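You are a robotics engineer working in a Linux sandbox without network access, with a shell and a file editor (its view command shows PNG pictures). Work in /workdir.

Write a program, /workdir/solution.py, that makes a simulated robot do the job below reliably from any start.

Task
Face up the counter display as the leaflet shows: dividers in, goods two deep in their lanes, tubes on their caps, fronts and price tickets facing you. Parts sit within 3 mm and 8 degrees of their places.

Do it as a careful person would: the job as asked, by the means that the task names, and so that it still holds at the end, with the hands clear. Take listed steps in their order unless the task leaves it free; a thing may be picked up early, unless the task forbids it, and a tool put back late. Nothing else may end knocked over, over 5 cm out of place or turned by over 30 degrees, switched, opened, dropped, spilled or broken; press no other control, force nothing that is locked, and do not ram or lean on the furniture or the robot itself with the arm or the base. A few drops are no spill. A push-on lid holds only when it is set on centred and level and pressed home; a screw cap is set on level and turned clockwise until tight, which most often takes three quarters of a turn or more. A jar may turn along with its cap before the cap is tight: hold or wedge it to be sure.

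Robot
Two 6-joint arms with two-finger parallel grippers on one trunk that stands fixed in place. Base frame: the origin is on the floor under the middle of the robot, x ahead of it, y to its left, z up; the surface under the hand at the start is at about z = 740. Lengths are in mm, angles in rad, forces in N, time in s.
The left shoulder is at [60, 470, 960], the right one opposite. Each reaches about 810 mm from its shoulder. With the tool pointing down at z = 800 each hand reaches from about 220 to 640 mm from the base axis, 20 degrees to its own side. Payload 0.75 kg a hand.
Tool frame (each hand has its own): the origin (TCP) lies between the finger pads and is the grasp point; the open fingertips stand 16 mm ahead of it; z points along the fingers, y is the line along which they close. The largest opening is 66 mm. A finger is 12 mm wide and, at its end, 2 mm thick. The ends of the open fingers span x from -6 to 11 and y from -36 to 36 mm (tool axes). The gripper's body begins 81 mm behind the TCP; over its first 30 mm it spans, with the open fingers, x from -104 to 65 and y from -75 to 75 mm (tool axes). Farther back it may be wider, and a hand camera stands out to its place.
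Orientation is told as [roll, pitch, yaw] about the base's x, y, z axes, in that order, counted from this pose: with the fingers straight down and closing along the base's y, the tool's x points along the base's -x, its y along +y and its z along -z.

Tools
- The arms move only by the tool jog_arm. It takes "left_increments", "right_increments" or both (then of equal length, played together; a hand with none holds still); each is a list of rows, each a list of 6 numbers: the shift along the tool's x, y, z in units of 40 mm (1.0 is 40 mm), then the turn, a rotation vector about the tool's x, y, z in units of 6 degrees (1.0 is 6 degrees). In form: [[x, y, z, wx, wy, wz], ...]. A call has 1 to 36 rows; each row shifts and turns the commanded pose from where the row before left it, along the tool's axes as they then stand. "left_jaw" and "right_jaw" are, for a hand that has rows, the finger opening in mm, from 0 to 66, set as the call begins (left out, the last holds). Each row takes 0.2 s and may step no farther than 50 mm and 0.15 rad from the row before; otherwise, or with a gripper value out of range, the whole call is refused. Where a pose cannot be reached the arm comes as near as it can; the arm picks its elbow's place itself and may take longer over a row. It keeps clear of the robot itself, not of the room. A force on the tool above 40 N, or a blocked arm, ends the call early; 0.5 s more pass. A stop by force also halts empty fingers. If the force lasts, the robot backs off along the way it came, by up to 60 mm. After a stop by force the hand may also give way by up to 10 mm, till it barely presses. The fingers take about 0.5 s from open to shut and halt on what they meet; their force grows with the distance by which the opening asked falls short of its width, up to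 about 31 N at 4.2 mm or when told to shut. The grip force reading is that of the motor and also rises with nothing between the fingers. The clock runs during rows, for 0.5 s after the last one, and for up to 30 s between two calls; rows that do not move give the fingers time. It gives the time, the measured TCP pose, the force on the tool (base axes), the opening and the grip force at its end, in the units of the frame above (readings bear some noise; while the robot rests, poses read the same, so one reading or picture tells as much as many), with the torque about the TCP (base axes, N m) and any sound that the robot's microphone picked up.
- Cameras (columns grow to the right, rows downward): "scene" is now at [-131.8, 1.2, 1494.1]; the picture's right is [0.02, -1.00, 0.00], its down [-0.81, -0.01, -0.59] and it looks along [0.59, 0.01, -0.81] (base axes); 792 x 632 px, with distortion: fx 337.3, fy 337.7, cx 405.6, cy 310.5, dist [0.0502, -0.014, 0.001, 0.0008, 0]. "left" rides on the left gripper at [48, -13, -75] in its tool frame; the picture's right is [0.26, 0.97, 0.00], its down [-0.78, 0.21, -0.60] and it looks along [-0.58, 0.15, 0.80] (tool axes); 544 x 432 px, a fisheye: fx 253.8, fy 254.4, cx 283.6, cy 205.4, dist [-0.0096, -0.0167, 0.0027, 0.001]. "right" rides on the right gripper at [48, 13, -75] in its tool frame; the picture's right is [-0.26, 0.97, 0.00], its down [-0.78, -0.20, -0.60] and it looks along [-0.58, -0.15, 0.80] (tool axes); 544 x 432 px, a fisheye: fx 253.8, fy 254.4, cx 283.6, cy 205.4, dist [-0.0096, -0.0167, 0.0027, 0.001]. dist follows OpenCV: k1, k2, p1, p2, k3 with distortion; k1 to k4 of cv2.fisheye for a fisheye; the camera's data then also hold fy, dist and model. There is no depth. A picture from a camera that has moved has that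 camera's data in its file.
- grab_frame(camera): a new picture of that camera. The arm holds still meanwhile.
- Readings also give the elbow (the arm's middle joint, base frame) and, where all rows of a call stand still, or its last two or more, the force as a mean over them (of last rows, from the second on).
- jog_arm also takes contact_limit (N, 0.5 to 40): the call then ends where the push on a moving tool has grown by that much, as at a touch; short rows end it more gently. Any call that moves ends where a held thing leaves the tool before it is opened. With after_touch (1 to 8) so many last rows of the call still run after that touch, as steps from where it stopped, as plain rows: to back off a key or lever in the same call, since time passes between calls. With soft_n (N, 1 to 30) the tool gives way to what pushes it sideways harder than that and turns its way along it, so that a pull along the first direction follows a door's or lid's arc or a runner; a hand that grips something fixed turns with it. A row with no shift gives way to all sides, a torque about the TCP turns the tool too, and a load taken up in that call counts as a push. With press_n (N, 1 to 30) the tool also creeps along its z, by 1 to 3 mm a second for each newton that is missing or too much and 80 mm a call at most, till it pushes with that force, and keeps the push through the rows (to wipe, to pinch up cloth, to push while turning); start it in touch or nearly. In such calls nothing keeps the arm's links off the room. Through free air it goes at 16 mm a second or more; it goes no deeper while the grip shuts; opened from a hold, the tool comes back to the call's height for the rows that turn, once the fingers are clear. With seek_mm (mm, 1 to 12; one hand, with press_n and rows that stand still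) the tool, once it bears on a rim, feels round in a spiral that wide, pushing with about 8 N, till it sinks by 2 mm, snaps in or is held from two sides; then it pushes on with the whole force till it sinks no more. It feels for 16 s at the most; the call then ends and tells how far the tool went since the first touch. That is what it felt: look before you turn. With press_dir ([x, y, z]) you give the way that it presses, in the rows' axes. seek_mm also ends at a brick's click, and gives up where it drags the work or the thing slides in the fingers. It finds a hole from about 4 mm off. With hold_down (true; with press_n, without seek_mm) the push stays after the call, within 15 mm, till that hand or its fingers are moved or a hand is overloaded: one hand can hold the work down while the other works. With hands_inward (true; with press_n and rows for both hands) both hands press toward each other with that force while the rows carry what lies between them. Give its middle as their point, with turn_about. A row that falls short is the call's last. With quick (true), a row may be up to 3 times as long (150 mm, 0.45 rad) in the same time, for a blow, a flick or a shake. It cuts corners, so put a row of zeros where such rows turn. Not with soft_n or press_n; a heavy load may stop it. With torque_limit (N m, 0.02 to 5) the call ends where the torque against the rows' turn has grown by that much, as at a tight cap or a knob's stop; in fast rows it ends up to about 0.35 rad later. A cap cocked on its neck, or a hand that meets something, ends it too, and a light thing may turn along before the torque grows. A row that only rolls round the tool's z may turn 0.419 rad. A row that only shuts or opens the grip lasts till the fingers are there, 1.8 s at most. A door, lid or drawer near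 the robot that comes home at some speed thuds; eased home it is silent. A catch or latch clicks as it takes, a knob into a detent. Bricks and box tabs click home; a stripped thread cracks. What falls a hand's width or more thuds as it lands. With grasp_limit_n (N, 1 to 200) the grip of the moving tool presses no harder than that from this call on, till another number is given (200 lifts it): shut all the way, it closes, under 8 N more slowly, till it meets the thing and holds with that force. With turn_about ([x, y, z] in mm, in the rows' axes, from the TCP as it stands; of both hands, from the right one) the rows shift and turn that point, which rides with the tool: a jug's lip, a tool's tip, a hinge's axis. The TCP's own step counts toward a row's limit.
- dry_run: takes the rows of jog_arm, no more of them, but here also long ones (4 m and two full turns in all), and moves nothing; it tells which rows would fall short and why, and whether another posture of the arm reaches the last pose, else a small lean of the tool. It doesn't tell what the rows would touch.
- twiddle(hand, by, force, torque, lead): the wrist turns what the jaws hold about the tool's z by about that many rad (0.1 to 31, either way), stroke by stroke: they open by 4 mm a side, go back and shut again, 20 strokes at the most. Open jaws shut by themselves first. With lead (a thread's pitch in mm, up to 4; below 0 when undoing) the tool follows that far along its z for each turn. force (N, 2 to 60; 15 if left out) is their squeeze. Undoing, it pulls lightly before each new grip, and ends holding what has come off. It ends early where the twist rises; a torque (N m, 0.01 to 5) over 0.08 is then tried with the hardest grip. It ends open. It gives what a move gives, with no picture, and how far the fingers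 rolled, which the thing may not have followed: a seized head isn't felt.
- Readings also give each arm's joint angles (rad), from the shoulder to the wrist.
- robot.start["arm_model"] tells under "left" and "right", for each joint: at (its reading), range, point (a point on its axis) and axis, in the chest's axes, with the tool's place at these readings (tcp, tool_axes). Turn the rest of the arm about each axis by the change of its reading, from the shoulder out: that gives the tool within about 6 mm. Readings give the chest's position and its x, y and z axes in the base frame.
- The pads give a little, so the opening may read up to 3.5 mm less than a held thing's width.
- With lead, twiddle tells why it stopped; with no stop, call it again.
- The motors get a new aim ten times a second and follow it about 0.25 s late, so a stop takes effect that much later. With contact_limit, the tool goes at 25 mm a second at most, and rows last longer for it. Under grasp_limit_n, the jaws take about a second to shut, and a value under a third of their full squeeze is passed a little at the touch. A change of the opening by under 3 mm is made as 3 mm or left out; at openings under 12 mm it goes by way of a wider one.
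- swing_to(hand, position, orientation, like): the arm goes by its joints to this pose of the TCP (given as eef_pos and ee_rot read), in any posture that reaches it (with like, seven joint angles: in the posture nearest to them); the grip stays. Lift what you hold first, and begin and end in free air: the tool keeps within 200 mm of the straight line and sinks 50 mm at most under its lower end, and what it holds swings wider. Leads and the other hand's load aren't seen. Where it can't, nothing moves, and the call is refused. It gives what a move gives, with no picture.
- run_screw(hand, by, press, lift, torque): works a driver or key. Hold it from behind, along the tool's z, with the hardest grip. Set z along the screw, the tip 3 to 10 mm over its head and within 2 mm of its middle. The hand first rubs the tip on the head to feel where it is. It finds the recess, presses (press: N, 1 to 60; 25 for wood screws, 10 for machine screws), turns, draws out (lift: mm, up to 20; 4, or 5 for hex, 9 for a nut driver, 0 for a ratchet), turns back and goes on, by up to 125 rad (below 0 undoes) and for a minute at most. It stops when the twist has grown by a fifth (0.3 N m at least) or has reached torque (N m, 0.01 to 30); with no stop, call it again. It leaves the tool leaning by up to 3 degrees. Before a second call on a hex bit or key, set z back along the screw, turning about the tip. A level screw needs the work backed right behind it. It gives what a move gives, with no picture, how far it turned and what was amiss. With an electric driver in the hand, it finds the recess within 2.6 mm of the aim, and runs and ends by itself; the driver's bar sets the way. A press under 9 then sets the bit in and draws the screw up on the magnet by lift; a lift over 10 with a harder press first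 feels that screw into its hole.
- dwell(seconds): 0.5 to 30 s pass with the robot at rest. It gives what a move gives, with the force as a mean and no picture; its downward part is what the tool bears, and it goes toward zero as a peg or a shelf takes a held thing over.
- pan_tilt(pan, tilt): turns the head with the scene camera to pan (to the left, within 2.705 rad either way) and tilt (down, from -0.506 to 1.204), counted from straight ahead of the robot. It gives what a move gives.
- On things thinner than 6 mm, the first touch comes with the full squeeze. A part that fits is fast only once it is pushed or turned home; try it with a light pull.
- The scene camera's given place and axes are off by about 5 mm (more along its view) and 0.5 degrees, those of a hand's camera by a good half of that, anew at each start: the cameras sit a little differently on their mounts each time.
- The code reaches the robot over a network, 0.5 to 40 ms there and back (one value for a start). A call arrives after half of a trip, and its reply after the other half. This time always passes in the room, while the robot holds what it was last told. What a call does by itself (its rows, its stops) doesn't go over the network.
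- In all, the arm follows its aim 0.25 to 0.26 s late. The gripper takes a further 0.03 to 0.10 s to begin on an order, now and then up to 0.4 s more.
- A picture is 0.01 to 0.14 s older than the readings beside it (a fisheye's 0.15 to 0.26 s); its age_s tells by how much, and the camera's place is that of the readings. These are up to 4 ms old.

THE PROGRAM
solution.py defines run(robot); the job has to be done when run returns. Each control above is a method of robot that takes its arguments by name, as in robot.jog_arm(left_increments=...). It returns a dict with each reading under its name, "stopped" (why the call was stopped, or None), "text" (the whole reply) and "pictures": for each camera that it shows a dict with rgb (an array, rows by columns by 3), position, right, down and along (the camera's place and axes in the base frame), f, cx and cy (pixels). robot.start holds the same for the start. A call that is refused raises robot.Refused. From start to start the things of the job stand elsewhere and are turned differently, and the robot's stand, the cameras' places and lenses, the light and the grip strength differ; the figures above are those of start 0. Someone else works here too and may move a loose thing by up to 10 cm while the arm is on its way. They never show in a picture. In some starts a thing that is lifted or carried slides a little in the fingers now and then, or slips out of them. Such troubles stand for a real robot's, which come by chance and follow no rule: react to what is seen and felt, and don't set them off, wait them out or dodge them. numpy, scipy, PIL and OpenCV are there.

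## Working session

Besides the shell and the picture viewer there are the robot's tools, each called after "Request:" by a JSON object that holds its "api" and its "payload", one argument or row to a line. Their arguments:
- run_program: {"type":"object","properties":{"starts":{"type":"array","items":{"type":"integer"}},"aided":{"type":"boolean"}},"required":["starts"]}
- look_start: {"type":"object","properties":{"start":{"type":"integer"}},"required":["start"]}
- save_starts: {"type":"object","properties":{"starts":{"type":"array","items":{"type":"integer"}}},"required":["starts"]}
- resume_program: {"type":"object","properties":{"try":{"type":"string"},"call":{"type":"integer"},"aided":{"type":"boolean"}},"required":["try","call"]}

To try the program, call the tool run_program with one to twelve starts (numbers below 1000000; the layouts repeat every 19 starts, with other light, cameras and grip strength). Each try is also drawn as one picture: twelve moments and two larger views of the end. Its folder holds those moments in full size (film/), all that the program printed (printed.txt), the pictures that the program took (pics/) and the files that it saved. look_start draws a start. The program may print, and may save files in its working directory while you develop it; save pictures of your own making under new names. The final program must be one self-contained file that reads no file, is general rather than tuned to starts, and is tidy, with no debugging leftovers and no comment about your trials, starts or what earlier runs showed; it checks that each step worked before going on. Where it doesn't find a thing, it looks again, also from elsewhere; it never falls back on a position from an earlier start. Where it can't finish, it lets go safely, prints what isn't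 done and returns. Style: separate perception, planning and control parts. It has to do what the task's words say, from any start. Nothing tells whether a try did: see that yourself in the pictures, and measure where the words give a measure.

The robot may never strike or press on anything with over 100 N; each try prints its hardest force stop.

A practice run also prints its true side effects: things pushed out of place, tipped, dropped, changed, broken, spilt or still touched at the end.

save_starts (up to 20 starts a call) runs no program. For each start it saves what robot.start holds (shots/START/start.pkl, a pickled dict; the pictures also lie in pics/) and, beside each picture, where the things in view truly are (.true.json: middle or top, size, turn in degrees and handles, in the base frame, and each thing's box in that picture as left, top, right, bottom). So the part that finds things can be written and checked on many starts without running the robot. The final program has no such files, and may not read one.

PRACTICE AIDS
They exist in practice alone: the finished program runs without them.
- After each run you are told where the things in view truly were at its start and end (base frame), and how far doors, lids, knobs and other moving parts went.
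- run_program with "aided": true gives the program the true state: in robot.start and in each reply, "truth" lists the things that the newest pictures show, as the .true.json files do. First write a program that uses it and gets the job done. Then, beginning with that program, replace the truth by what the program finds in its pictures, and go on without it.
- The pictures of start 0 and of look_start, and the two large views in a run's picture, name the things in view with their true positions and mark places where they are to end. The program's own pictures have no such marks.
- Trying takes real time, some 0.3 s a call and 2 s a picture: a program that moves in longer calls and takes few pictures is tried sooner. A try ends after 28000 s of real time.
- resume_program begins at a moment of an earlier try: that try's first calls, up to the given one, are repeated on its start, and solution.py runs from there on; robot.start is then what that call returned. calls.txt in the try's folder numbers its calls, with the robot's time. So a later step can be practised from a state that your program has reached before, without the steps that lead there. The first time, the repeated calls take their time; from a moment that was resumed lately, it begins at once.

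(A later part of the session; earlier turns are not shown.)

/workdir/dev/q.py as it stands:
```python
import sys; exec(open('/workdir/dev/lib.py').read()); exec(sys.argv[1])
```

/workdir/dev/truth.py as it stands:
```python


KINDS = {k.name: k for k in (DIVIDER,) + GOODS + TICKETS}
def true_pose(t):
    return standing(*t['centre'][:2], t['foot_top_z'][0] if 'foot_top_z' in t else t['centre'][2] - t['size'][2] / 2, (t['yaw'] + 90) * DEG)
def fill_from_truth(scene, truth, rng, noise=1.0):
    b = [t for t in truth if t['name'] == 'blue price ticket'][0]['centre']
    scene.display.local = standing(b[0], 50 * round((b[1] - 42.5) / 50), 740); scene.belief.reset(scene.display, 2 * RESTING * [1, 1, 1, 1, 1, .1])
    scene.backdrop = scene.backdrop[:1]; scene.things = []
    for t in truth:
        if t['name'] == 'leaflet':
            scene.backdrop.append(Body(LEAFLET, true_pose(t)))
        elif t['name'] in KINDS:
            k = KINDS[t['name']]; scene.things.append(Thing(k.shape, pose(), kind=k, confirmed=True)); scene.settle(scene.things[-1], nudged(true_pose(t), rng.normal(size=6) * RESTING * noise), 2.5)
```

```bash
cd /workdir && cat src/g_arm.py src/h_rig.py
```

```text
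# ======================================================================
# Control: one arm
# ======================================================================

SAG_PER_TORQUE = np.array([0.0, 2.85, 1.55, 11.0, 5.0, 0.0]) * 1e-3
SAG_PER_LOAD = np.array([0.0, 10.0, 8.0, 10.0, 10.0, 0.0]) * 1e-3
PLAY = np.array([3.0, 8.5, 6.0, 3.8, 3.8, 3.6]) * 1e-3
PLAY_PER_TORQUE = np.array([0.0, 1.4, 0.7, 0.0, 0.0, 0.0]) * 1e-3
SCATTER = np.array([0.7, 1.6, 1.8, 1.2, 1.5, 1.2]) * 1e-3
JOINT_SETS = np.array(list(itertools.product((0.0, 1.0), repeat=6))[1:])
MISS_WEIGHT = np.array([1.0, 1.0, 0.3, 22.0, 22.0, 40.0])
SHOULDER = np.eye(6)[1]
LEAST_BEND = 0.068


class Trouble(Exception):
    """A step did not work as planned."""


class FellShort(Trouble):
    """An arm came to rest before the end of its rows, without having met anything."""


def off_straight(last, aims):
    """The aims, changed so that the wrist keeps off its straight posture or steps across it in one row."""
    def bent(aim, angle):
        return np.r_[aim[:4], np.copysign(max(abs(angle), LEAST_BEND), angle), aim[5]]

    for aim in aims:
        if aim[4] * last[4] < 0:
            middle = last + (aim - last) * last[4] / (last[4] - aim[4])
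            yield from (bent(middle, np.copysign(0, end[4])) for end in (last, aim))
        last = bent(aim, aim[4])
        yield last


class Arm:
    """Moves one arm through true postures, leading its motors by their errors, sag and friction."""

    def __init__(self, robot, sense):
        self.robot, self.sense = robot, sense
        self.hand, self.model = sense.name, sense.model
        self.drift, self.aim = np.zeros(6), None
        self.read(robot.start)

    @property
    def q(self):
        return self.sense.q

    @property
    def pose(self):
        return self.sense.body.pose

    def read(self, reply):
        turned = Rotation.from_euler("xyz", reply[f"{self.hand}_ee_rot"]).as_matrix()
        self.reading = pose(turned @ TOOL_DOWN, reply[f"{self.hand}_eef_pos"])
        self.gap = float(reply[f"{self.hand}_finger_gap"])
        q = np.delete(np.array(reply[f"{self.hand}_joint angles"], float), 2)
        weight = np.array([1, 1, 1, 120, 120, 120])[:, None]
        slope = self.model.jacobian(q) * weight
        miss = difference(self.reading, self.model.tool(q)) * weight[:, 0]
        self.sense.motors = q + np.linalg.solve(slope.T @ slope + 3000 * np.eye(6), slope.T @ miss)
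        self.sense.body.shape = hand_shape(round(self.gap))
        self.sense.update()
        if reply.get("stopped"):
            self.aim = None
            raise Trouble(f"the {self.hand} arm was stopped: {reply['stopped']}")
        if "out of reach" in reply["text"]:
            self.aim = None
            raise FellShort(f"the {self.hand} arm did not get there")

    def sag(self, q):
        """How far the joints rest beyond their aim in the middle of their play."""
        own, loaded = self.model.torques(q), self.model.torques(q, self.sense.payload)
        return SAG_PER_TORQUE * own + SAG_PER_LOAD * (loaded - own) + self.drift

    def play(self, q):
        """How far an aim may stray either way before friction lets the joint follow."""
        return PLAY + PLAY_PER_TORQUE * np.abs(self.model.torques(q, self.sense.payload))

    def rest(self):
        """The present aim; after a stop it is set anew where the motors are."""
        if self.aim is None:
            with suppress(Trouble):
                self.swing(self.sense.motors - self.sag(self.sense.motors))
        return self.sense.motors if self.aim is None else self.aim

    def strain(self):
        """How far the tool is held above the height at which its aim would leave it in free air."""
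        motors = self.sense.motors
        return (self.model.tool(motors) - self.model.tool(self.rest() + self.sag(motors)))[2, 3]

    def jog(self, aims, **options):
        """Send motor aims as rows of tool increments."""
        rows, self.aim = [], self.rest()
        for aim in off_straight(self.aim, aims):
            for count in itertools.count(1):
                poses = self.model.tool(np.linspace(self.aim, aim, count + 1))
                steps = inverse(poses[:-1]) @ poses[1:]
                steps = np.c_[steps[:, :3, 3], turn_vector(steps[:, :3, :3])]
                if np.all(np.linalg.norm(steps.reshape(-1, 2, 3), axis=2) < (48, 0.145)):
                    break
            rows += (steps / np.repeat([40, 6 * DEG], 3)).tolist()
            self.aim = aim
        for first in range(0, len(rows), 36):
            self.read(self.robot.jog_arm(**{f"{self.hand}_increments": rows[first:first + 36]}, **options))

    def swing(self, aim):
        goal = self.model.tool(aim)
        try:
            reply = self.robot.swing_to(
                hand=self.hand, position=goal[:3, 3].tolist(), like=np.insert(aim, 2, 0).tolist(),
                orientation=Rotation.from_matrix(goal[:3, :3] @ TOOL_DOWN).as_euler("xyz").tolist())
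        except self.robot.Refused as refusal:
            raise Trouble(f"the {self.hand} arm cannot go there: {refusal}") from None
        self.aim = aim
        self.read(reply)

    def follow(self, postures):
        """Pass through postures, one a row, and rest in the middle of the joints' play."""
        rest = self.rest()
        offset = rest - self.sense.motors + self.sag(self.sense.motors)
        start, aims, way = self.sense.motors, [], np.zeros(6)
        last = start.copy()
        for q in map(self.sense.motors_for, postures):
            moves = np.abs(q - last) > 8e-4
            way[moves], last[moves] = np.sign(q - last)[moves], q[moves]
            middle = q - self.sag(q) + offset * np.exp(-np.linalg.norm(q - start) / 0.06)
            if not aims:
                aims.append(rest + way * self.play(q))
            aims.append(middle + way * self.play(q))
        self.jog(aims + [aims[-1], middle])
        return np.abs(way) * (self.sense.motors - q)

    def slide(self, *poses, step=8.0):
        """Move the tool along straight lines through poses."""
        path = [self.q]
        for goal in poses:
            line = self.model.line(path[-1], goal, step)
            if line is None:
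                raise Trouble(f"the {self.hand} arm cannot follow a straight line there")
            path += list(line)
        self.follow(path[1:])

    def travel(self, postures):
        """Go straight from posture to posture."""
        for goal in postures:
            start = self.q
            tools = self.model.tool(np.linspace(start, goal, 20))
            steps = inverse(tools[:-1]) @ tools[1:]
            count = 2 + int(max(np.linalg.norm(steps[:, :3, 3], axis=1).sum() / 35,
                                np.linalg.norm(turn_vector(steps[:, :3, :3]), axis=1).sum() / 0.11,
                                np.abs(goal - start).max() / 0.15))
            part = np.arange(1, count + 1) / count
            miss = self.follow(start + (part - np.sin(2 * np.pi * part) / 20)[:, None] * (goal - start))
            self.drift += 0.08 * np.clip(miss, -0.02, 0.02)

    def miss(self, goal, point, height=0.0):
        """How far a point of the tool is from where the goal pose has it, and what each joint does to that.

        With a height, the point is to hover that high, such that the shoulder alone would lower it there.
        """
        at = transform(self.pose, point)
        slope = self.model.jacobian(self.q, at)
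        miss, mix = np.r_[transform(goal, point) - at, difference(goal, self.pose)[3:]], np.eye(6)
        if height:
            mix[:, 2] = -slope[:, 1] / slope[2, 1]
            mix[2, 2] = 1
        mix *= MISS_WEIGHT[:, None]
        return mix @ miss + height * MISS_WEIGHT * np.eye(6)[2], mix @ slope

    def trim(self, goal, point, within, height=0.0, tries=8):
        """Edge toward a goal, each time with the few joints that promise to end nearest."""
        for _ in range(tries):
            miss, slope = self.miss(goal, point, height)
            if np.linalg.norm(miss) < within:
                break
            slopes = slope * JOINT_SETS[:, None, :]
            steps = np.linalg.solve(np.swapaxes(slopes, 1, 2) @ slopes + 300 * np.eye(6), (miss @ slopes)[..., None])[..., 0]
            left = np.sum((steps @ slope.T - miss) ** 2, 1) + np.sum((slopes * SCATTER) ** 2, (1, 2))
            step = 0.85 * steps[np.argmin(left)]
            middle = self.rest() + step
            self.jog([middle + 0.85 * np.sign(step) * self.play(self.q)] * 2 + [middle])

    def lower(self, distance, point):
        """Lower a point of the tool, or raise it, with the shoulder alone."""
        step = -distance / self.model.jacobian(self.q, transform(self.pose, point))[2, 1] * SHOULDER
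        start, lead = self.rest(), np.sign(step) * self.play(self.q)
        self.jog(list(np.linspace(start, start + step, 2 + int(abs(distance) / 3)) + lead) + [start + step + lead, start + step])

    def set_jaw(self, gap):
        self.jog([self.rest()] * 4, **{f"{self.hand}_jaw": float(gap)})


# ======================================================================
# Control: travelling and looking
# ======================================================================

PARK = np.array([-0.6, -0.6, 1.9, 0.0, 1.5, 0.0])
HEAD_POSES = ((0.0, 0.9), (0.25, 0.8), (-0.25, 0.8), (0.0, 1.05))
SEARCH_POINTS = ((290, 120), (290, -120), (110, 300), (110, -300), (-60, 150), (-60, -150), (330, 350), (330, -350),
                 (20, 480), (20, -480), (160, 0))
LOOKS_AROUND = 4


class Rig:
    """Both arms and all cameras: takes the arms through free air and keeps the scene up to date."""

    def __init__(self, robot):
        self.robot, self.rng = robot, np.random.default_rng(0)
        self.scene = Scene()
        self.finder, self.planner = Finder(self.scene), Planner(self.scene, self.rng)
        self.arms = {hand: Arm(robot, HandSense(hand, self.scene.belief)) for hand in SIDES}
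        self.head = None
        self.search_points = itertools.cycle(SEARCH_POINTS)
        for hand, arm in self.arms.items():
            arm.sense.find_mount(robot.start["pictures"][hand], arm.reading)

    def mover(self, arm, but=()):
        held = [thing for thing in self.scene.things if thing.carrier is arm.sense.body]
        load = (held[0].kind.cloud, held[0].local) if held else ()
        return Mover(arm.model, self.scene.bodies(but=[*held, *but]), arm.gap, *load)

    def route(self, arm, goal):
        """A free way to a posture; it passes above all things if both its ends are that high."""
        mover = self.mover(arm)
        high = replace(mover, bodies=mover.bodies + [Body(ANY_THING, self.scene.table.pose)])
        for option in ([high] if high.clearance(np.array([arm.q, goal])).min() > 15 else []) + [mover]:
            route = option.route(arm.q, goal, self.rng)
            if route is not None:
                return route
        raise Trouble(f"the {arm.hand} arm finds no free way")

    def go(self, arm, q):
        """Travel to a posture, with the other arm out of the way."""
        for other in self.arms.values():
            if other is not arm:
                self.park(other)
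        self.travel(arm, q)

    def park(self, *arms):
        for arm in arms or self.arms.values():
            if np.abs(arm.q - PARK).max() > 0.15:
                self.travel(arm, PARK)

    def travel(self, arm, q):
        for _ in range(3):
            with suppress(FellShort):
                return arm.travel(self.route(arm, q))
        raise Trouble(f"the {arm.hand} arm does not get there")

    def withdraw(self, arm):
        """Draw a hand back or up from among the things, along the roomiest straight line."""
        back = -arm.pose[:3, 2]
        tools = [shifted(arm.pose, length * unit(way)) for length in (90, 45) for way in (back, 2 * back + UP, back + 2 * UP, UP)]
        tool = self.mover(arm).roomiest(arm.q, tools)
        if tool is not None:
            with suppress(Trouble):
                arm.slide(tool)

    def picture(self, camera):
        return View(self.robot.grab_frame(camera=camera)["pictures"][camera])

    def look(self, sense, **options):
        """Learn from a new picture; gives for each body that should show how well it does."""
        arms = [arm.model.body(arm.q) for arm in self.arms.values() if arm.sense is not sense]
        return self.finder.look(sense, self.picture(sense.name), arms, **options)

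    def inspect(self, point, distance=280.0, azimuth=None, suspects=()):
        """Look at a point from above all things, with the hand that gets there most easily."""
        for arm in sorted(self.arms.values(), key=lambda arm: np.linalg.norm(arm.pose[:2, 3] - point[:2])):
            q = self.planner.vantage(arm.sense, point, arm.q, distance, azimuth)
            if q is not None:
                with suppress(Trouble):
                    self.go(arm, q)
                    return self.look(arm.sense, thorough=True, suspects=suspects)
        return {}

    def survey(self):
        """Find the display, let each hand learn its errors there, and take stock of the table."""
        self.park()
        for pan, tilt in HEAD_POSES:
            self.robot.pan_tilt(pan=pan, tilt=tilt)
            view = self.picture("scene")
            self.head = HeadSense(view, self.scene.belief)
            if self.finder.find_display(self.head, view):
                break
        else:
            raise Trouble("the display is not to be seen")
        for arm in self.arms.values():
            q = self.planner.vantage(arm.sense, transform(self.scene.display.pose, (100, 0, 30)), arm.q, 330)
            if q is not None:
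                self.go(arm, q)
                self.look(arm.sense)
        self.finder.look(self.head, view, thorough=True)
        self.head.learns = False

    def find_all(self):
        """Look from one place after another until every thing is found, and which way it faces is clear."""
        for _ in range(len(STOCK) * LOOKS_AROUND):
            unsure = [thing for thing in self.scene.things if thing.place is None and not is_sure(thing)
                      and thing.looks < LOOKS_AROUND + thing.missing * len(SEARCH_POINTS)]
            if not unsure:
                break
            thing = min(unsure, key=lambda thing: (
                thing.missing, min(np.linalg.norm(thing.centre - arm.pose[:3, 3]) for arm in self.arms.values())))
            count, thing.looks = thing.looks, thing.looks + 1
            if not thing.missing:
                self.inspect(thing.centre, 280, yaw_of(thing.pose) + np.pi * count if 0 < count < 3 else None, [thing])
            elif count == 0:
                self.park()
                self.look(self.head, thorough=True)
            elif count < LOOKS_AROUND and thing.pose[2, 3] > 0:
                self.inspect(thing.centre, 330, (count - 2) * 1.2)
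            else:
                self.inspect(transform(self.scene.display.pose, (*next(self.search_points), 60)), 330)
```

```bash
cd /workdir && cat src/i_carry.py src/j_job.py; cat dev/spy.py dev/bx.sh
```

```text
# ======================================================================
# Control: picking and placing
# ======================================================================

APPROACH, HOVER, FIRM = 12.0, 3.5, 3.0
MOST_SLIDE = 11.0
EMPTY_GAP = 1.0
PUSH_GAP, PUSH_HEIGHT = 16.0, 43.0


class Carry:
    """One hop, carried out. Whatever happens, it ends with the hand empty and drawn back.

    visit is the end of the hop that is being worked on, goal is where the thing is to be let go, and
    slack is the arm's strain in free air just above there.
    """

    def __init__(self, rig, hop):
        self.rig, self.scene, self.hop = rig, rig.scene, hop
        self.arm, self.thing = rig.arms[hop.source.arm.hand], hop.thing
        self.visit, self.goal, self.slack = hop.source, None, 0.0
        self.missing = [thing.missing for thing in self.scene.things]

    @property
    def holds(self):
        return self.thing.carrier is not None and self.arm.gap > EMPTY_GAP

    @property
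    def foot(self):
        return self.thing.local[:3, 3]

    def run(self):
        place = self.thing.place
        try:
            self.pick()
            hop = self.rig.planner.onward(self.hop, self.arm.q)
            if hop is None:
                self.visit = self.hop.target
                raise Trouble(f"there is nowhere to put the {self.thing.kind.name}")
            self.put(hop.target, hop.place)
        except Trouble:
            self.rig.planner.shunned.append(self.visit)
            self.back_out(place)
            raise

    def back_out(self, place):
        """Put the thing back where it was taken or, failing that, down where it is. If it has slipped out, note where."""
        arm, thing, source = self.arm, self.thing, self.hop.source
        if self.holds:
            with suppress(Trouble):
                return self.put(replace(source, pose=source.pose @ standing(0, 0, 0, source.twist)), place)
        with suppress(Trouble):
            self.slack = arm.strain()
            while self.holds and self.pressure() < FIRM and thing.pose[2, 3] > self.scene.table.pose[2, 3] - 10:
                arm.slide(shifted(arm.pose, -12 * UP))
        if thing.carrier is not None:
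            near = [visit.pose for visit in (source, self.visit) if np.linalg.norm(visit.pose[:2, 3] - thing.pose[:2, 3]) < 30]
            ground = near[0][2, 3] if near else self.scene.table.pose[2, 3]
            self.scene.leave(thing, arm.sense, standing(*thing.pose[:2, 3], ground, yaw_of(thing.pose)), None)
            thing.confirmed = False
        if EMPTY_GAP < arm.gap < self.hop.grasp.gap - 3:
            with suppress(Trouble):
                arm.set_jaw(self.hop.grasp.gap)
        self.rig.withdraw(arm)

    def look(self, suspicious=False):
        return self.rig.look(self.arm.sense, suspects=[self.thing] * suspicious).get(self.thing)

    def confirm(self):
        """Look whether the thing still stands where the hop begins, and nothing has come into the way or gone astray."""
        self.look(True)
        moved = difference(self.thing.pose, self.visit.pose)
        if self.thing.missing or np.linalg.norm(moved[:3]) > 8 or np.linalg.norm(moved[3:]) > 0.17:
            raise Trouble(f"the {self.thing.kind.name} has moved")
        if any(thing.missing and not missing for thing, missing in zip(self.scene.things, self.missing)):
            raise Trouble("something has been moved")
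        line = self.arm.model.line(self.arm.q, self.grasp_pose())
        if line is None or self.rig.mover(self.arm, but=[self.thing]).clearance(line).min() < 1:
            raise Trouble(f"something is in the way to the {self.thing.kind.name}")

    def grasp_pose(self, back=0.0):
        return self.thing.pose @ standing(0, 0, 0, self.hop.source.twist) @ self.hop.grasp.pose @ pose(None, (0, 0, -back))

    def pick(self):
        arm, thing, grasp, source = self.arm, self.thing, self.hop.grasp, self.hop.source
        gap = WIDE_OPEN if source.twist else grasp.gap
        if arm.gap > gap + 2:
            arm.set_jaw(gap)
        self.rig.go(arm, source.postures[OUTSIDE])
        if arm.gap < gap - 2:
            arm.set_jaw(gap)
        self.rig.look(self.rig.head)
        self.confirm()
        arm.slide(self.grasp_pose(36))
        self.confirm()
        arm.trim(self.grasp_pose(36), TCP, 2.0, tries=3)
        arm.slide(self.grasp_pose())
        arm.trim(self.grasp_pose(), TCP, 1.3, tries=3)
        arm.set_jaw(0)
        if arm.gap < EMPTY_GAP or abs(arm.gap - grasp.width) > 5:
            thing.place, thing.confirmed, thing.looks = None, False, 0
            arm.set_jaw(gap)
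            raise Trouble(f"the fingers did not close on the {thing.kind.name}")
        self.scene.take(thing, arm.sense, grasp, source.twist)
        arm.slide(*stations(arm.pose, source.lift)[[ABOVE, GATE]])
        if not thing.kind.round:
            self.look(True)

    def holding_pose(self, up=0.0):
        """The tool's pose at which the thing, as it sits in the fingers, is so high over its goal."""
        return shifted(self.goal.pose, up * UP) @ inverse(self.thing.local)

    def height(self):
        return self.thing.pose[2, 3] - self.goal.pose[2, 3]

    def pressure(self):
        """By how many mm the arm's aim lies below what the thing rests on."""
        return self.arm.strain() - self.slack

    def touch_down(self):
        """Lower the thing with the shoulder until it rests on something."""
        for _ in range(5):
            if self.pressure() > FIRM:
                return
            self.arm.lower(max(self.height(), 1) + FIRM + 1, self.foot)
        raise Trouble(f"the {self.thing.kind.name} meets no ground")

    def hover(self, up):
        """Hold the thing just over a height above its goal, so that the shoulder alone can lower it there."""
        arm = self.arm
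        for _ in range(4):
            if self.pressure() > FIRM:
                arm.lower(self.height() - up - HOVER - self.pressure(), self.foot)
            arm.trim(self.holding_pose(up), self.foot, 0.7, HOVER)
            self.look()
            if np.linalg.norm(arm.miss(self.holding_pose(up), self.foot, HOVER)[0]) < 1:
                break

    def set_down(self, exactly):
        """Stand the thing on its goal. The first touch tells how far it has slid in the fingers."""
        arm, thing = self.arm, self.thing
        arm.slide(self.holding_pose(HOVER), step=4)
        self.touch_down()
        if not exactly:
            return
        if self.height() > MOST_SLIDE:
            raise Trouble(f"the {thing.kind.name} comes to rest too high")
        thing.local = inverse(arm.pose) @ shifted(thing.pose, -self.height() * UP)
        for _ in range(3):
            self.hover(0)
            self.touch_down()
            if np.linalg.norm(thing.pose[:2, 3] - self.goal.pose[:2, 3]) < 1.2:
                break

    def insert(self, depth):
        """Lower the thing so deep into a groove or slot."""
        arm, thing = self.arm, self.thing
        for _ in range(4):
            self.hover(depth)
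            arm.lower(self.height() - depth + 3, self.foot)
            arm.slide(self.goal.pose @ pose(None, -2.5 * UP) @ inverse(thing.local), step=2.5)
            self.look()
            if self.height() < min(2, depth / 3):
                return
            if self.pressure() < FIRM:
                arm.slide(self.holding_pose(depth + HOVER), step=2.5)
        raise Trouble(f"the {thing.kind.name} does not go in")

    def put(self, visit, place):
        arm, thing = self.arm, self.thing
        self.visit, self.goal = visit, Body(thing.shape, visit.pose)
        self.goal.hand_over(self.scene.display)
        depth = sunk_depth(self.goal.local[:3, 3])
        self.rig.go(arm, visit.postures[GATE])
        self.look(True)
        try:
            arm.slide(self.holding_pose(visit.lift), self.holding_pose(depth + APPROACH))
            self.slack = arm.strain()
            self.look(True)
            if depth:
                self.insert(depth)
            else:
                self.set_down(place is not None)
        except Trouble:
            if self.holds:
                arm.slide(*stations(self.holding_pose(), visit.lift)[[ABOVE, GATE]])
            raise
        if depth:
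            rest = thing.pose if thing.kind in TICKETS else self.goal.pose
        else:
            rest = standing(*thing.pose[:2, 3], self.goal.pose[2, 3], yaw_of(thing.pose))
        self.scene.leave(thing, arm.sense, rest, place)
        if place and thing.kind in TICKETS:
            arm.set_jaw(PUSH_GAP)
            self.straighten()
        else:
            arm.set_jaw(self.hop.grasp.gap)
        for _ in range(2):
            arm.slide(arm.pose @ pose(None, (0, 0, -STANDOFF / 2)))
            self.look(True)

    def straighten(self):
        """Push a leaning ticket upright with the near fingertip, so that it drops into its slot."""
        arm, thing = self.arm, self.thing
        leans = np.arange(15, 36, 3) * DEG
        for beyond in (0.0, 1.5, 3.0):
            seat = self.scene.where(thing.place)
            tools = (seat @ pose(turn_y(-leans), (beyond - 3, 0, PUSH_HEIGHT))
                     @ pose(None, (PUSH_GAP / 2, 0, -TICKET_PINCH_Z)) @ self.hop.grasp.pose)
            tool = self.rig.mover(arm, but=[thing]).roomiest(arm.q, tools)
            if tool is None:
                raise Trouble(f"the {thing.kind.name} cannot be pushed upright")
            arm.slide(tool, step=3)
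            self.scene.settle(thing, seat, 2)
            support = self.look(True)
            if (support is None or support > WELL_SEEN) and self.scene.sits_well(thing):
                break


# ======================================================================
# The job
# ======================================================================

STEPS = sorted({place.step for place in PLACES})
MOST_HOPS = 70
TOLERANCES = (1.6, 1.8, 2.1, 2.4, 2.7)


class Job:
    """The leaflet's steps, one after another. astray lists the things that have to be set into their places anew."""

    def __init__(self, robot):
        self.rig = Rig(robot)
        self.scene, self.planner = self.rig.scene, self.rig.planner
        self.astray, self.attempts, self.hops = [], [], 0

    def empty_places(self, step):
        return [place for place in PLACES if place.step <= step and all(thing.place is not place for thing in self.scene.things)]

    def open_jobs(self, step):
        """Pairs of a thing and a place, for the earliest step with empty places."""
        empty = self.empty_places(step)
        return [(thing, place) for place in empty if place.step == empty[0].step
                for thing in self.scene.things if thing.kind is place.kind and thing.place is None and not thing.missing]

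    def next_hop(self, step):
        while self.astray:
            thing = self.astray[0]
            hop = thing.place and self.planner.next_hop([(thing, thing.place)])
            if not hop or hop.thing is thing:
                self.astray.pop(0)
            if hop:
                return hop
        jobs = self.open_jobs(step)
        return self.planner.next_hop(jobs) if jobs else None

    def judge(self, thing, tolerance):
        """Mark a placed thing that sits badly, unless it has been set there many times."""
        if (thing.place and thing not in self.astray and self.attempts.count(thing.place) <= len(TOLERANCES)
                and not self.scene.sits_well(thing, tolerance)):
            self.astray.append(thing)

    def fill(self, step):
        """Carry things until the places of a step are filled, or no way is found."""
        while self.hops < MOST_HOPS:
            self.rig.find_all()
            hop = self.next_hop(step)
            if hop is None:
                break
            self.hops += 1
            try:
                Carry(self.rig, hop).run()
            except Trouble as trouble:
                print(f"Trying anew, for {trouble}.")
            if hop.thing.place:
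                self.judge(hop.thing, TOLERANCES[min(self.attempts.count(hop.thing.place), len(TOLERANCES) - 1)])
                self.attempts.append(hop.thing.place)

    def check(self, step):
        """Look at the display from two sides; tells whether all that belongs there by now sits well."""
        placed = [thing for thing in self.scene.things if thing.place]
        middle = transform(self.scene.display.pose, (140, 0, 60))
        looks = [self.rig.inspect(middle, 300, azimuth) for azimuth in (-0.7, 0.7)]
        for thing in placed:
            if max((seen[thing] for seen in looks if thing in seen), default=1) < BARELY_SEEN and thing.place.step == step:
                thing.place, thing.confirmed, thing.looks = None, False, 0
            self.judge(thing, TOLERANCES[-1])
        return not self.astray and not self.empty_places(step)

    def work(self):
        self.rig.survey()
        for step in STEPS:
            for _ in range(3):
                self.fill(step)
                if self.check(step):
                    break
                for thing in self.scene.things:
                    thing.looks = 0
            if self.empty_places(step):
                return

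    def report(self):
        faults = [f"{place.name} has no {place.kind.name}" for place in self.empty_places(STEPS[-1])]
        faults += [f"the {thing.kind.name} in {thing.place.name} is out of line"
                   for thing in self.scene.things if thing.place and not self.scene.sits_well(thing)]
        print("Not done: " + "; ".join(faults) + "." if faults else "The display is faced up.")


def run(robot):
    job = Job(robot)
    for part in (job.work, job.rig.park):
        try:
            part()
        except Trouble as trouble:
            print(f"Giving up, for {trouble}.")
    job.report()


import time, traceback, builtins
SPY = open('spy.txt', 'w')
MOST_CALLS = 1500
class Budget(BaseException): pass
def print(*a, loud=False):
    builtins.print(*a, file=SPY, flush=True)
    if loud or not str(a[0]).startswith(('  ', 'HOP')): builtins.print(*[str(x)[:700 if 'CRASH' in a else 150] for x in a])
def fm(v, k=1): return ' '.join('%.1f' % (x * k) for x in v)
def last(robot): return next((e['reply'] for e in robot.log[::-1] if 't' in e.get('reply', {})), robot.start)
def short(b): return ''.join(w[0] for w in b.kind.name.split()) if isinstance(b, Thing) else 'D'
def describe(sc, hop):
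    g = hop.grasp.pose; z = g[:3, 2]; goal = inverse(sc.display.pose) @ hop.target.pose
    return '%-18s %s -> %-16s (%4.0f %4.0f %4.0f) %s h%3.0f tilt %2.0f az %3.0f lift %.0f tw %.0f lean %.0f cost %.1f' % (hop.thing.kind.name, np.round(hop.thing.pose[:2, 3]), hop.place.name if hop.place else 'spot', *goal[:2, 3], yaw_of(goal) / DEG, hop.source.arm.hand[0], g[2, 3], np.arccos(-z[2]) / DEG, np.arctan2(-g[0, 1], g[1, 1]) / DEG % 180, hop.source.lift, hop.source.twist / DEG, tilt_of(goal) / DEG, hop.cost)
def truth_of(robot, scene, thing):
    """true foot (display frame), yaw, tilt"""
    if 'truth' not in robot.start: return None
    b = [t for t in robot.start['truth'] if t['name'] == 'blue price ticket'][0]['centre']; origin = np.array([b[0], 50 * round((b[1] - 42.5) / 50), 740])
    truth = next((e['reply']['truth'] for e in robot.log[::-1] if e['name'] == 'grab_frame' and 'truth' in e.get('reply', {})), [])
    mine = transform(inverse(scene.display.pose), thing.centre); tr = [t for t in truth if t['name'] == thing.kind.name]
    if not tr: return None
    t = min(tr, key=lambda t: np.linalg.norm(t['centre'] - origin - mine)); yaw = (t['yaw'] + 90) * DEG
    return t['centre'] - origin + 1.4 * thing.kind.round * np.array([np.cos(yaw), np.sin(yaw), 0]), yaw, t['tilt']
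def truth_error(robot, scene, thing):
    t = truth_of(robot, scene, thing)
    if t is None: return ''
    local = inverse(scene.display.pose) @ thing.pose
    return 'err %s yaw %.1f tilt %s/%.1f' % (fm(transform(local, thing.shape.centre) - t[0]), wrap(yaw_of(local) - t[1], thing.kind.period) / DEG, t[2], tilt_of(thing.pose) / DEG)
def placed_text(robot, scene, thing):
    off = inverse(scene.where(thing.place)) @ thing.pose; t = truth_of(robot, scene, thing)
    text = 'believed %s %.0f/%.0f' % (fm(off[:3, 3]), wrap(yaw_of(off), thing.kind.period) / DEG, tilt_of(off) / DEG)
    if t: text += ' true %s %.0f/%s' % (fm(t[0] - transform(thing.place.local, thing.shape.centre)), wrap(t[1], thing.kind.period) / DEG, t[2])
    return text
def spy(robot, job):
    rig, scene = job.rig, job.scene; look = rig.finder.look; state = dict(focus=None, troubles=0, hops=0)
    def watched(sense, view, *a, **k):
        if len(robot.log) > MOST_CALLS: raise Budget
        t0 = time.time(); before = sense.body.pose; was = [(t.missing, t.centre) for t in scene.things]; seen = look(sense, view, *a, **k); d = difference(sense.body.pose, before); f = state['focus']
        robot.note(kind='pic', hand=sense.name, camera=view.pose, gain=view.gain, tool=sense.body.pose, gap=rig.arms[sense.name].gap if sense.name in SIDES else 0, display=scene.display.pose, things=[(t.kind.name, t.pose, t.missing) for t in scene.things], seen={scene.things.index(b) if b in scene.things else -1: v for b, v in seen.items()})
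        extra = ''
        if f is not None and sense.name != 'scene':
            extra = truth_error(robot, scene, f) + ' at %s' % fm((inverse(scene.display.pose) @ f.pose)[:3, 3])
            if f.carrier is not None:
                g = state['grasp']; e = difference(f.local, inverse(g.pose)); extra += ' in hand %s|%s' % (fm(transform(f.local, g.pose[:3, 3])), fm(e[3:], 1 / DEG))
        for t, (m, c) in zip(scene.things, was):
            if t.missing != m and (len(robot.log) > 30 or t.missing): extra += ' [%s %s]' % (short(t), 'LOST' if t.missing else 'found')
            elif not m and np.linalg.norm(t.centre - c) > 5: extra += ' [%s JUMP %.0f]' % (short(t), np.linalg.norm(t.centre - c))
        print('  #%d %s d %.1f/%.1f [%s] %s %.1fs' % (len(robot.log), sense.name[0], np.linalg.norm(d[:3]), np.linalg.norm(d[3:]) / DEG, ' '.join('%s%s%.0f' % ('*' if b is f else '', short(b), 100 * v) for b, v in seen.items() if b is f or v < .5 or b is scene.display), extra, time.time() - t0))
        return seen
    rig.finder.look = watched
    run, pick, touch, check = Carry.run, Carry.pick, Carry.touch_down, Job.check
    def my_run(c):
        state.update(focus=c.thing, grasp=c.hop.grasp, hops=state['hops'] + 1)
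        print('HOP #%d t=%.0f' % (len(robot.log), last(robot)['t']), describe(scene, c.hop)); robot.note(kind='hop', text=describe(scene, c.hop))
        try: run(c)
        except Trouble as e:
            print('  TROUBLE #%d' % len(robot.log), e); state['troubles'] += 1
            if state['troubles'] > 10: raise Budget
            raise
        finally: state['focus'] = None
        if c.thing.place: print('  PLACED', placed_text(robot, scene, c.thing))
        elif c.hop.place: print('  DIVERTED')
    def my_pick(c):
        pick(c); print('  holds: gap %.1f (width %.1f) grip %.1f' % (c.arm.gap, c.hop.grasp.width, last(robot)[c.arm.hand + '_grasp_force']))
    def my_touch(c):
        n, p = len(robot.log), c.pressure(); touch(c); print('  touch: pressure %.1f -> %.1f in %d, height %.1f off %s' % (p, c.pressure(), len(robot.log) - n, c.height(), fm(c.thing.pose[:2, 3] - c.goal.pose[:2, 3])))
    def my_check(j, step):
        ok = check(j, step); print('  CHECK step', step, ok)
        for t in sorted([t for t in scene.things if t.place and (t.place.step == step or step == 4)], key=lambda t: PLACES.index(t.place)): print('   ', t.place.name, placed_text(robot, scene, t))
        return ok
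    Carry.run, Carry.pick, Carry.touch_down, Job.check = my_run, my_pick, my_touch, my_check
    return state
_run, _init = run, Job.__init__
def run(robot):
    robot = Recorder(robot); t0 = time.time(); states = []
    def init(job, r): _init(job, r); states.append(spy(robot, job))
    Job.__init__ = init
    try: _run(robot)
    except Budget: print('BUDGET')
    except Exception: print('CRASH', traceback.format_exc()[-700:])
    finally:
        print('END calls %d hops %d t %.0f real %.0f cpu %.0f' % (len(robot.log), states[0]['hops'], last(robot)['t'], time.time() - t0, time.process_time())); robot.save()
#!/bin/bash
cd /workdir; cat src/*.py dev/rec.py "${@/#/dev/}" > solution.py
```

```bash
cd /workdir && ls runs | tr '\n' ' '; echo; grep -l -i "left the tool" runs/*/* 2>/dev/null | head -20; for d in runs/*; do if [ -f $d/spy.txt ]; then echo $d $(grep -c '^HOP' $d/spy.txt) $(grep -c 'left the tool' $d/spy.txt); fi; done; cat dev/lib.py dev/rec.py
```

```text
002_start11 003_start7 004_start18 005_start0 006_start2 007_start2 008_start2 009_start2 010_start2 011_start2 012_start2 013_start2 014_start0 014_start1 014_start2 014_start3 014_start4 014_start5 014_start6 014_start7 014_start8 014_start9 015_start0 015_start2 015_start3 016_start0 017_start0 017_start2 017_start3 017_start4 017_start5 018_start0 018_start2 018_start3 018_start4 018_start5 
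runs/017_start5/log.pkl
runs/017_start5/printed.txt
runs/017_start5/spy.txt
runs/018_start0/log.pkl
runs/018_start0/printed.txt
runs/018_start0/spy.txt
runs/018_start4/log.pkl
runs/018_start4/printed.txt
runs/018_start4/spy.txt
runs/017_start0 29 0
runs/017_start2 18 0
runs/017_start3 60 0
runs/017_start4 8 0
runs/017_start5 26 2
runs/018_start0 23 3
runs/018_start2 26 0
runs/018_start3 29 0
runs/018_start4 29 3
runs/018_start5 29 0
import glob, pickle, json, time, os
for _f in sorted(glob.glob('/workdir/src/*.py')): exec(compile(open(_f).read(), _f, 'exec'))
np.set_printoptions(precision=2, suppress=True, linewidth=170)
def load(run):
    return pickle.load(open(glob.glob(f'/workdir/runs/{run:03d}_*')[0]+'/log.pkl','rb')) if isinstance(run,int) else pickle.load(open(run+'/log.pkl','rb'))
def tile(ims,name,n=3):
    ims=list(ims)
    while len(ims)%n: ims.append(np.zeros_like(ims[0]))
    cv2.imwrite('/workdir/v/'+name,np.vstack([np.hstack(ims[i:i+n]) for i in range(0,len(ims),n)]))
def overlay(view,sets,scale=2):
    im=cv2.resize(np.clip(view.rgb[:,:,::-1]*view.gain[::-1],0,255).astype(np.uint8),None,fx=scale,fy=scale,interpolation=cv2.INTER_CUBIC)
    for e in sets:
        px=view.pixels(transform(e.body.pose,e.points))
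        for i,p in enumerate(px):
            c=(0,255,255)
            if e.found is not None:
                r=abs((p-e.found[i])@e.normals[i]); c=(0,220,0) if r<1.2*e.noise[i] and e.weight[i]>.3 else (0,0,255) if e.weight[i]>.3 else (255,0,255)
            cv2.circle(im,tuple(np.rint(((p+.5)*scale-.5)*8).astype(int)),8,c,-1,cv2.LINE_AA,3)
    return im
def show(view,tracked,bodies,scale=2,reach=2):
    sets=[expected_edges(view,b,bodies) for b in tracked]
    for e in sets: match_edges(view,e,reach*e.noise)
    return overlay(view,sets,scale)
def read_pose(r,h): return pose(Rotation.from_euler('xyz',r[h+'_ee_rot']).as_matrix()@TOOL_DOWN,r[h+'_eef_pos'])
def upright(view,at,fov=60,size=(260,400),im=None):
    eye=view.pose[:3,3]; z=unit(np.array(at)-eye); x=unit(np.cross(z,UP)); y=np.cross(z,x); f=size[1]/2/np.tan(fov*DEG/2)
    u,v=np.meshgrid(np.arange(size[0])-size[0]/2,np.arange(size[1])-size[1]/2)
    px=view.pixels(eye+u[...,None]*x+v[...,None]*y+f*z)
    return np.clip(view.sample(px)[:,:,::-1],0,255).astype(np.uint8).copy()
fm=lambda v,k=1:' '.join('%6.1f'%(x*k) for x in v)
exec(open('/workdir/dev/truth.py').read())
def replay(L,call):
    n=[n for n in L['notes'] if n['kind']=='pic' and n['call']==call][0]
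    v=View(L['log'][call-1]['reply']['pictures'][n['hand']]); v.pose=n['camera']; v.gain=n['gain']
    B=[Body(DISPLAY,n['display'])]+[Body(KINDS[k].shape,p) for k,p,m in n['things'] if not m]
    al=B+[Body(TABLE,n['display'])]+([Body(hand_shape(round(n['gap'])),n['tool'])] if n['hand']!='scene' else [])
    return v,B,al
def pics(run,calls,n=3,scale=1,name='a.png',dots=True):
    L=load(run); ims=[]
    for c in calls:
        v,B,al=replay(L,c); im=show(v,B if dots else [],al,scale); im=cv2.resize(im,(int(544*scale),int(432*scale))); cv2.putText(im,str(c),(4,22),0,.7,(0,255,255),2); ims.append(im)
    tile(ims,name,n)
def calls(run,a,b):
    L=load(run)
    for i in range(a,b+1):
        e=L['log'][i-1]; r=e.get('reply',{}); h=e['kw'].get('hand') or e['kw'].get('camera') or [k for k in e['kw'] if 'incr' in k][0].split('_')[0]
        if e['name']=='grab_frame': print(i,'pic'); continue
        if not r: print(i,e); continue
        print(i,e['name'][:5],h[0],len(e['kw'].get(h+'_increments',[])),e['kw'].get(h+'_jaw',''),'pos',fm(r[h+'_eef_pos']),'rot',fm(r[h+'_ee_rot'],57.3),'F',fm(r[h+'_force']),'gap',r[h+'_finger_gap'],r[h+'_grasp_force'],r['stopped'] or '',r.get('sound',''))
def truth_at(L,call):
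    tr=[]
    for e in L['log'][:call][::-1]:
        if 'reply' in e and e['name']=='grab_frame': return e['reply']['truth']
def single(L,call,name,near,spread=3,fix=None):
    v,B,al=replay(L,call); D=B[0]; b=min([b for b in B if b.shape is KINDS[name].shape],key=lambda b:np.linalg.norm((inverse(D.pose)@b.pose)[:2,3]-near[:2]))
    c0=v.pose; b0=D.pose@standing(*near); hand=al[-1]; m=inverse(c0)@hand.pose
    if fix: fix(B)
    def place(x): v.pose=nudged(c0,x[:6]); hand.local=v.pose@m; b.local=nudged(b0,x[6:])
    f=align([(v,[D,b],al)],place,np.diag(np.r_[1.5,1.5,1.5,.005,.005,.005,RESTING*spread]**2),0,(2,1,.4,0,0))
    return f,v,b,D,al
def plot(series,size=(320,260),title=''):
    im=np.full((size[1],size[0],3),255,np.uint8); P=np.vstack([np.c_[x,y] for x,y in series]); lo,hi=P.min(0),P.max(0); sp=np.maximum(hi-lo,1e-6); lo=lo-.08*sp; sp=sp*1.16
    to=lambda p:np.rint(np.c_[(p[:,0]-lo[0])/sp[0]*size[0],size[1]-(p[:,1]-lo[1])/sp[1]*size[1]]).astype(np.int32)
    for k in (0,1):
        st=10**np.floor(np.log10(sp[k]/3)); st*=[1,2,5][int(np.searchsorted([2,5],sp[k]/3/st))]
        for v in np.arange(np.ceil(lo[k]/st),(lo[k]+sp[k])/st)*st:
            p=np.array([lo,lo+sp]); p[:,k]=v; a,b=to(p); cv2.line(im,tuple(a),tuple(b),(220,220,220)); cv2.putText(im,'%g'%round(v,4),(int(a[0])+1,int(a[1])-2),0,.35,(90,90,90))
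    for (x,y),c in zip(series,[(200,0,0),(0,0,220),(0,150,0),(0,140,220),(160,0,160),(0,0,0)]*5):
        p=to(np.c_[x,y]); cv2.polylines(im,[p],False,c,1,cv2.LINE_AA)
        for q in p: cv2.circle(im,tuple(q),2,c,-1)
    cv2.putText(im,title,(60,14),0,.5,(0,0,0)); cv2.rectangle(im,(0,0),size,(0,0,0)); return im
def frames(s):
    L=load(glob.glob('/workdir/runs/01[45]_start%d'%s)[0]); return L,[(e['kw']['camera'],e['reply']) for e in L['log'] if e['name']=='grab_frame']
def events(run,thr=3):
    """truth changes of things that are far from both hands"""
    L=load('/workdir/runs/'+run); prev={}; tcp={h:np.array(L['start'][h+'_eef_pos']) for h in SIDES}; gap={h:66 for h in SIDES}; jaw=dict(gap); last=[]
    known=[dict(t) for t in L['start']['truth']]
    for i,e in enumerate(L['log'],1):
        r=e.get('reply',{})
        for h in SIDES:
            if h+'_eef_pos' in r: tcp[h]=np.array(r[h+'_eef_pos'])
            jaw[h]=e['kw'].get(h+'_jaw',jaw[h])
        if r.get('sound'): print(i,'SOUND',r['sound'])
        todo=[]; free=list(known)
        for t in r.get('truth',[]):
            m=[k for k in free if k['name']==t['name'] and np.linalg.norm(np.subtract(k['centre'],t['centre']))<thr and abs(k['tilt']-t['tilt'])<4 and abs(wrap(k['yaw']-t['yaw'],360))<5]
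            if m: free=[k for k in free if k is not m[0]]
            else: todo.append(t)
        for t in todo:
            m=[k for k in free if k['name']==t['name']]
            if not m: known.append(dict(t)); continue
            k=min(m,key=lambda k:np.linalg.norm(np.subtract(k['centre'],t['centre']))-1e3*k.get('held',0))
            held=any(jaw[h]==0 and np.linalg.norm(tcp[h]-t['centre'])<115 for h in SIDES)
            if not held and not k.get('held'): print(i,e['name'][:4],t['name'],k['centre'],k['yaw'],k['tilt'],'->',t['centre'],t['yaw'],t['tilt'],'| tcp',*[np.round(tcp[h]) for h in SIDES])
            k.update(t); k['held']=held
    return L


class Recorder:
    def __init__(self, robot):
        self._r, self.log, self.start, self.Refused = robot, [], robot.start, robot.Refused
        self.notes = []
    def __getattr__(self, name):
        f = getattr(self._r, name)
        def call(**kw):
            e = dict(name=name, kw=kw); self.log.append(e)
            try: e['reply'] = f(**kw)
            except self.Refused as x:
                e['refused'] = str(x); print('REFUSED', name, x); raise
            if e['reply'].get('stopped'): print('STOPPED', len(self.log), name, e['reply']['stopped'])
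            return e['reply']
        return call
    def note(self, **kw):
        self.notes.append(dict(call=len(self.log), **kw))
    def save(self):
        import pickle
        pickle.dump(dict(start=self.start, log=self.log, notes=self.notes), open('log.pkl', 'wb'))
np.set_printoptions(precision=2, suppress=True, linewidth=170)
```

```bash
cd /workdir && ls runs/018_start0 runs/018_start0/film; ls runs/018_start0/pics | wc -l; head -5 runs/018_start0/calls.txt; cat dev/an10.py dev/fake.py
```

```text
runs/018_start0:
calls.txt
film
film.png
log.pkl
pics
printed.txt
solution.py
spy.txt

runs/018_start0/film:
00_0s.png
01_82s.png
02_158s.png
03_355s.png
04_567s.png
05_725s.png
06_893s.png
07_1077s.png
08_1297s.png
09_1428s.png
10_1594s.png
11_1715s.png
540
1 0.9 s swing_to
2 5.4 s jog_arm
3 6.1 s swing_to
4 10.9 s jog_arm
5 11.9 s pan_tilt
import re,sys,glob
for f in sorted(glob.glob('/workdir/runs/%s_start*/spy.txt'%sys.argv[1])):
    print('==',f.split('/')[-2])
    for h in open(f).read().split('HOP ')[1:]:
        L=h.split('\n'); 
        if 'ticket' in L[0] and len(sys.argv)<3: continue
        held=[l for l in L if 'in hand' in l]
        out=[]
        for l in held[:3]:
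            m=re.search(r'err (\S+) (\S+) (\S+) yaw (\S+) tilt (\S+)/(\S+) .*in hand (\S+) (\S+) ([^|]+)\|(\S+) (\S+) (\S+)',l)
            if m: v=list(map(float,m.groups())); out.append(v)
        odd=any(abs(v[2])>2.5 or abs(v[4]-v[5])>2.5 or abs(v[8])>2.5 or abs(v[0])>3.5 or abs(v[1])>3.5 for v in out) or 'TROUBLE' in h or 'JUMP' in h.split('CHECK')[0]
        if odd:
            print(L[0][:125])
            for l in L[1:]:
                if 'CHECK' in l: break
                if 'in hand' in l or 'TROUBLE' in l or 'PLACED' in l or 'touch' in l or 'JUMP' in l or 'LOST' in l: print('  ',re.sub(r' d [0-9.]+/[0-9.]+| [0-9.]+s$','',re.sub(r'\[D[^*\]]*(\*[a-z0-9]+)?[^]]*\]',r'\1',l))[:150])
import sys; exec(open('/workdir/dev/lib.py').read()); os.chdir('/tmp')
exec(open('/workdir/dev/rec.py').read()); exec(open('/workdir/dev/spy.py').read())
SAG_PER_TORQUE*=0; SAG_PER_LOAD*=0; PLAY*=0; PLAY_PER_TORQUE*=0
class Fake:
    class Refused(Exception): pass
    def __init__(s, st, risk):
        s.start=pickle.load(open(f'/workdir/shots/{st}/start.pkl','rb')); tr={}; s.risk=risk; s.rng=np.random.default_rng(st)
        for c in ('scene','left','right'):
            for t in json.load(open(f'/workdir/shots/{st}/pics/000_{c}.true.json'))['things']: tr[(t['name'],*t['centre'])]=t
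        s.truth=list(tr.values()); s.K={h:Kinematics(h) for h in SIDES}
        s.q={h:np.delete(np.array(s.start[h+'_joint angles']),2) for h in SIDES}; s.t=0; s.gap={h:66. for h in SIDES}; s.carry=None
    def reply(s,stop=None):
        r={'stopped':stop,'t':s.t,'text':''}
        for h in s.q:
            q=s.q[h]; T=s.K[h].tool(q); c=s.carry
            if c and c.arm.hand==h and c.thing.carrier and c.goal is not None and s.gap[h]==0:
                if s.key is not c.goal: s.key=c.goal; s.local=c.thing.local
                foot=(T@s.local)[:3,3]; d=c.goal.pose[2,3]-foot[2]
                if d>0 and np.linalg.norm(foot[:2]-c.goal.pose[:2,3])<30: T=shifted(T,d*UP); o=s.K[h].solve(T); q=o[np.argmin(np.abs(o-q).max(1))]
            r[h+'_eef_pos']=T[:3,3]; r[h+'_ee_rot']=Rotation.from_matrix(T[:3,:3]@TOOL_DOWN).as_euler('xyz'); r[h+'_joint angles']=np.insert(q,2,0); r[h+'_finger_gap']=s.gap[h] or s.width; r[h+'_grasp_force']=0
        return r
    key=None
    def swing_to(s,hand,position,orientation,like): s.q[hand]=np.delete(np.array(like),2); s.t+=1.5; return s.reply()
    def jog_arm(s,**kw):
        stop=None
        for h in s.q:
            if kw.get(h+'_jaw')==0: s.width=s.carry.hop.grasp.width*(s.rng.random()>s.risk*3)
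            s.gap[h]=kw.get(h+'_jaw',s.gap[h])
            for row in kw.get(h+'_increments',[]):
                row=np.array(row); T=s.K[h].tool(s.q[h])@pose(turn(row[3:]*6*DEG),row[:3]*40); o=s.K[h].solve(T); s.q[h]=o[np.argmin(np.abs(o-s.q[h]).max(1))]; s.t+=.2
            if h+'_increments' in kw and s.rng.random()<s.risk and s.carry:
                stop='fake stop'
                if s.gap[h]==0 and s.rng.random()<.3 and s.carry.goal is None: s.width=0; stop='left the tool'
        s.t+=.5
        return s.reply(stop)
def survey(rig):
    fill_from_truth(rig.scene,F.truth,rig.rng); rig.park(); rig.head=HeadSense(View(F.start['pictures']['scene']),rig.scene.belief)
def look(rig,sense,**k):
    for t in rig.scene.things: t.confirmed=True
    return {t:1 for t in rig.scene.things}
Rig.survey,Rig.look=survey,look; HandSense.find_mount=lambda s,p,r:setattr(s,'mount',inverse(r)@View(p).pose)
_ci=Carry.__init__
def ci(c,*a): _ci(c,*a); F.carry=c
Carry.__init__=ci; Recorder.save=lambda s:None
F=Fake(int(sys.argv[1]),float(sys.argv[2]) if len(sys.argv)>2 else 0); SPY=open('/tmp/spy%s.txt'%sys.argv[1],'w'); run(F)
```

```bash
cd /workdir && grep -B12 -A6 'left the tool' runs/017_start5/spy.txt | cut -c1-200 | head -60; cd dev; python q.py "
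for r in ('017_start5','018_start0','018_start4'):
    L=load('/workdir/runs/'+r)
    for i,e in enumerate(L['log'],1):
        if e.get('reply',{}).get('stopped'): print(r,i,e['reply']['text'][:200].replace('\n',' | '))
"
```

```text
  #713 l d 0.8/0.1 [D91 *ot70] err   4.6   0.7   1.8 yaw   0.6 tilt 0/1.2 at 140.1 169.1  87.0 in hand  -1.2   0.1  -0.9|  0.1   0.7  -0.7 1.3s
  holds: gap 4.2 (width 6.0) grip 33.3
  #716 l d 0.5/0.1 [D97 *ot72] err   3.9   1.4   1.2 yaw   0.7 tilt 2/0.4 at 136.3 169.5  87.4 in hand  -1.4   0.1  -0.8|  0.1   0.7  -0.7 1.3s
  #718 l d 0.3/0.2 [D74 *ot70] err   4.7   1.6   0.7 yaw  -0.0 tilt 1/0.4 at 137.9 119.6  41.9 in hand  -1.6   0.1  -0.6|  0.1   0.7  -0.7 1.2s
  #720 l d 0.3/0.1 [D74 *ot71] err   4.1   1.4   0.5 yaw  -0.1 tilt 1/0.3 at 137.9 119.7  34.7 in hand  -1.6   0.2  -0.6|  0.1   0.6  -0.7 1.2s
  #722 l d 0.2/0.1 [D72 *ot71] err   4.2   1.4   1.1 yaw  -0.2 tilt 1/0.4 at 138.1 119.7  30.3 in hand  -1.7   0.1  -0.5|  0.1   0.6  -0.6 1.6s
  #725 l d 0.2/0.1 [D85 *ot61] err   6.0   2.0   0.9 yaw  -1.0 tilt 0/0.0 at 140.7 121.8  30.0 1.4s
  #727 l d 0.2/0.1 [D86 *ot71] err   6.2   2.0   0.9 yaw  -1.1 tilt 0/0.0 at 140.9 121.8  30.0 1.2s
  PLACED: off 4.5 mm 1.2 deg
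HOP #727 t=1455 orange tube        [553. -26.] -> front of lane 1  ( 137  120    0) l h184 tilt 86 az  90 lift 56 tw 0 lean 0 cost 3.8
  #730 l d 0.0/0.1 [D91 *ot67] err   6.2   2.1   0.9 yaw  -1.0 tilt 0/0.0 at 140.9 121.9  30.0 1.1s
  #732 l d 0.5/0.1 [D87 *ot63] err   6.1   2.3   0.9 yaw  -1.1 tilt 0/0.0 at 140.8 122.1  30.0 1.3s
STOPPED 735 jog_arm stopped in row 8 (left hand): the held thing left the tool; the commanded pose is now the measured one
Not done: the left arm was stopped: stopped in row 8 (left hand): the held thing left the tool; the commanded pose is now the measured one
END calls 735 t 1472 real 1593 cpu 323
017_start5 735 t: 1471.7 | left_eef_pos: [558.3, -18.8, 1016.1] | left_ee_rot: [0.815, 1.547, 2.384] | left_force: [-0.2, -0.7, -0.1] | left_moment: [-0.04, 0.02, 0.05] | left_finger_gap: 0.0 | left_grasp_force: 24.8 | left_joint
018_start0 684 t: 1320.2 | left_eef_pos: [473.6, 411.7, 888.1] | left_ee_rot: [0.085, 0.89, 2.119] | left_force: [-0.9, 0.1, 0.8] | left_moment: [-0.1, -0.1, 0.08] | left_finger_gap: 12.1 | left_grasp_force: 31.6 | left_joint ang
018_start4 743 t: 1431.5 | left_eef_pos: [339.3, -179.2, 973.1] | left_ee_rot: [-0.077, 1.072, 1.571] | left_force: [-4.1, 6.7, 0.0] | left_moment: [-0.09, -0.03, 0.11] | left_finger_gap: 0.0 | left_grasp_force: 25.5 | left_joint
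```

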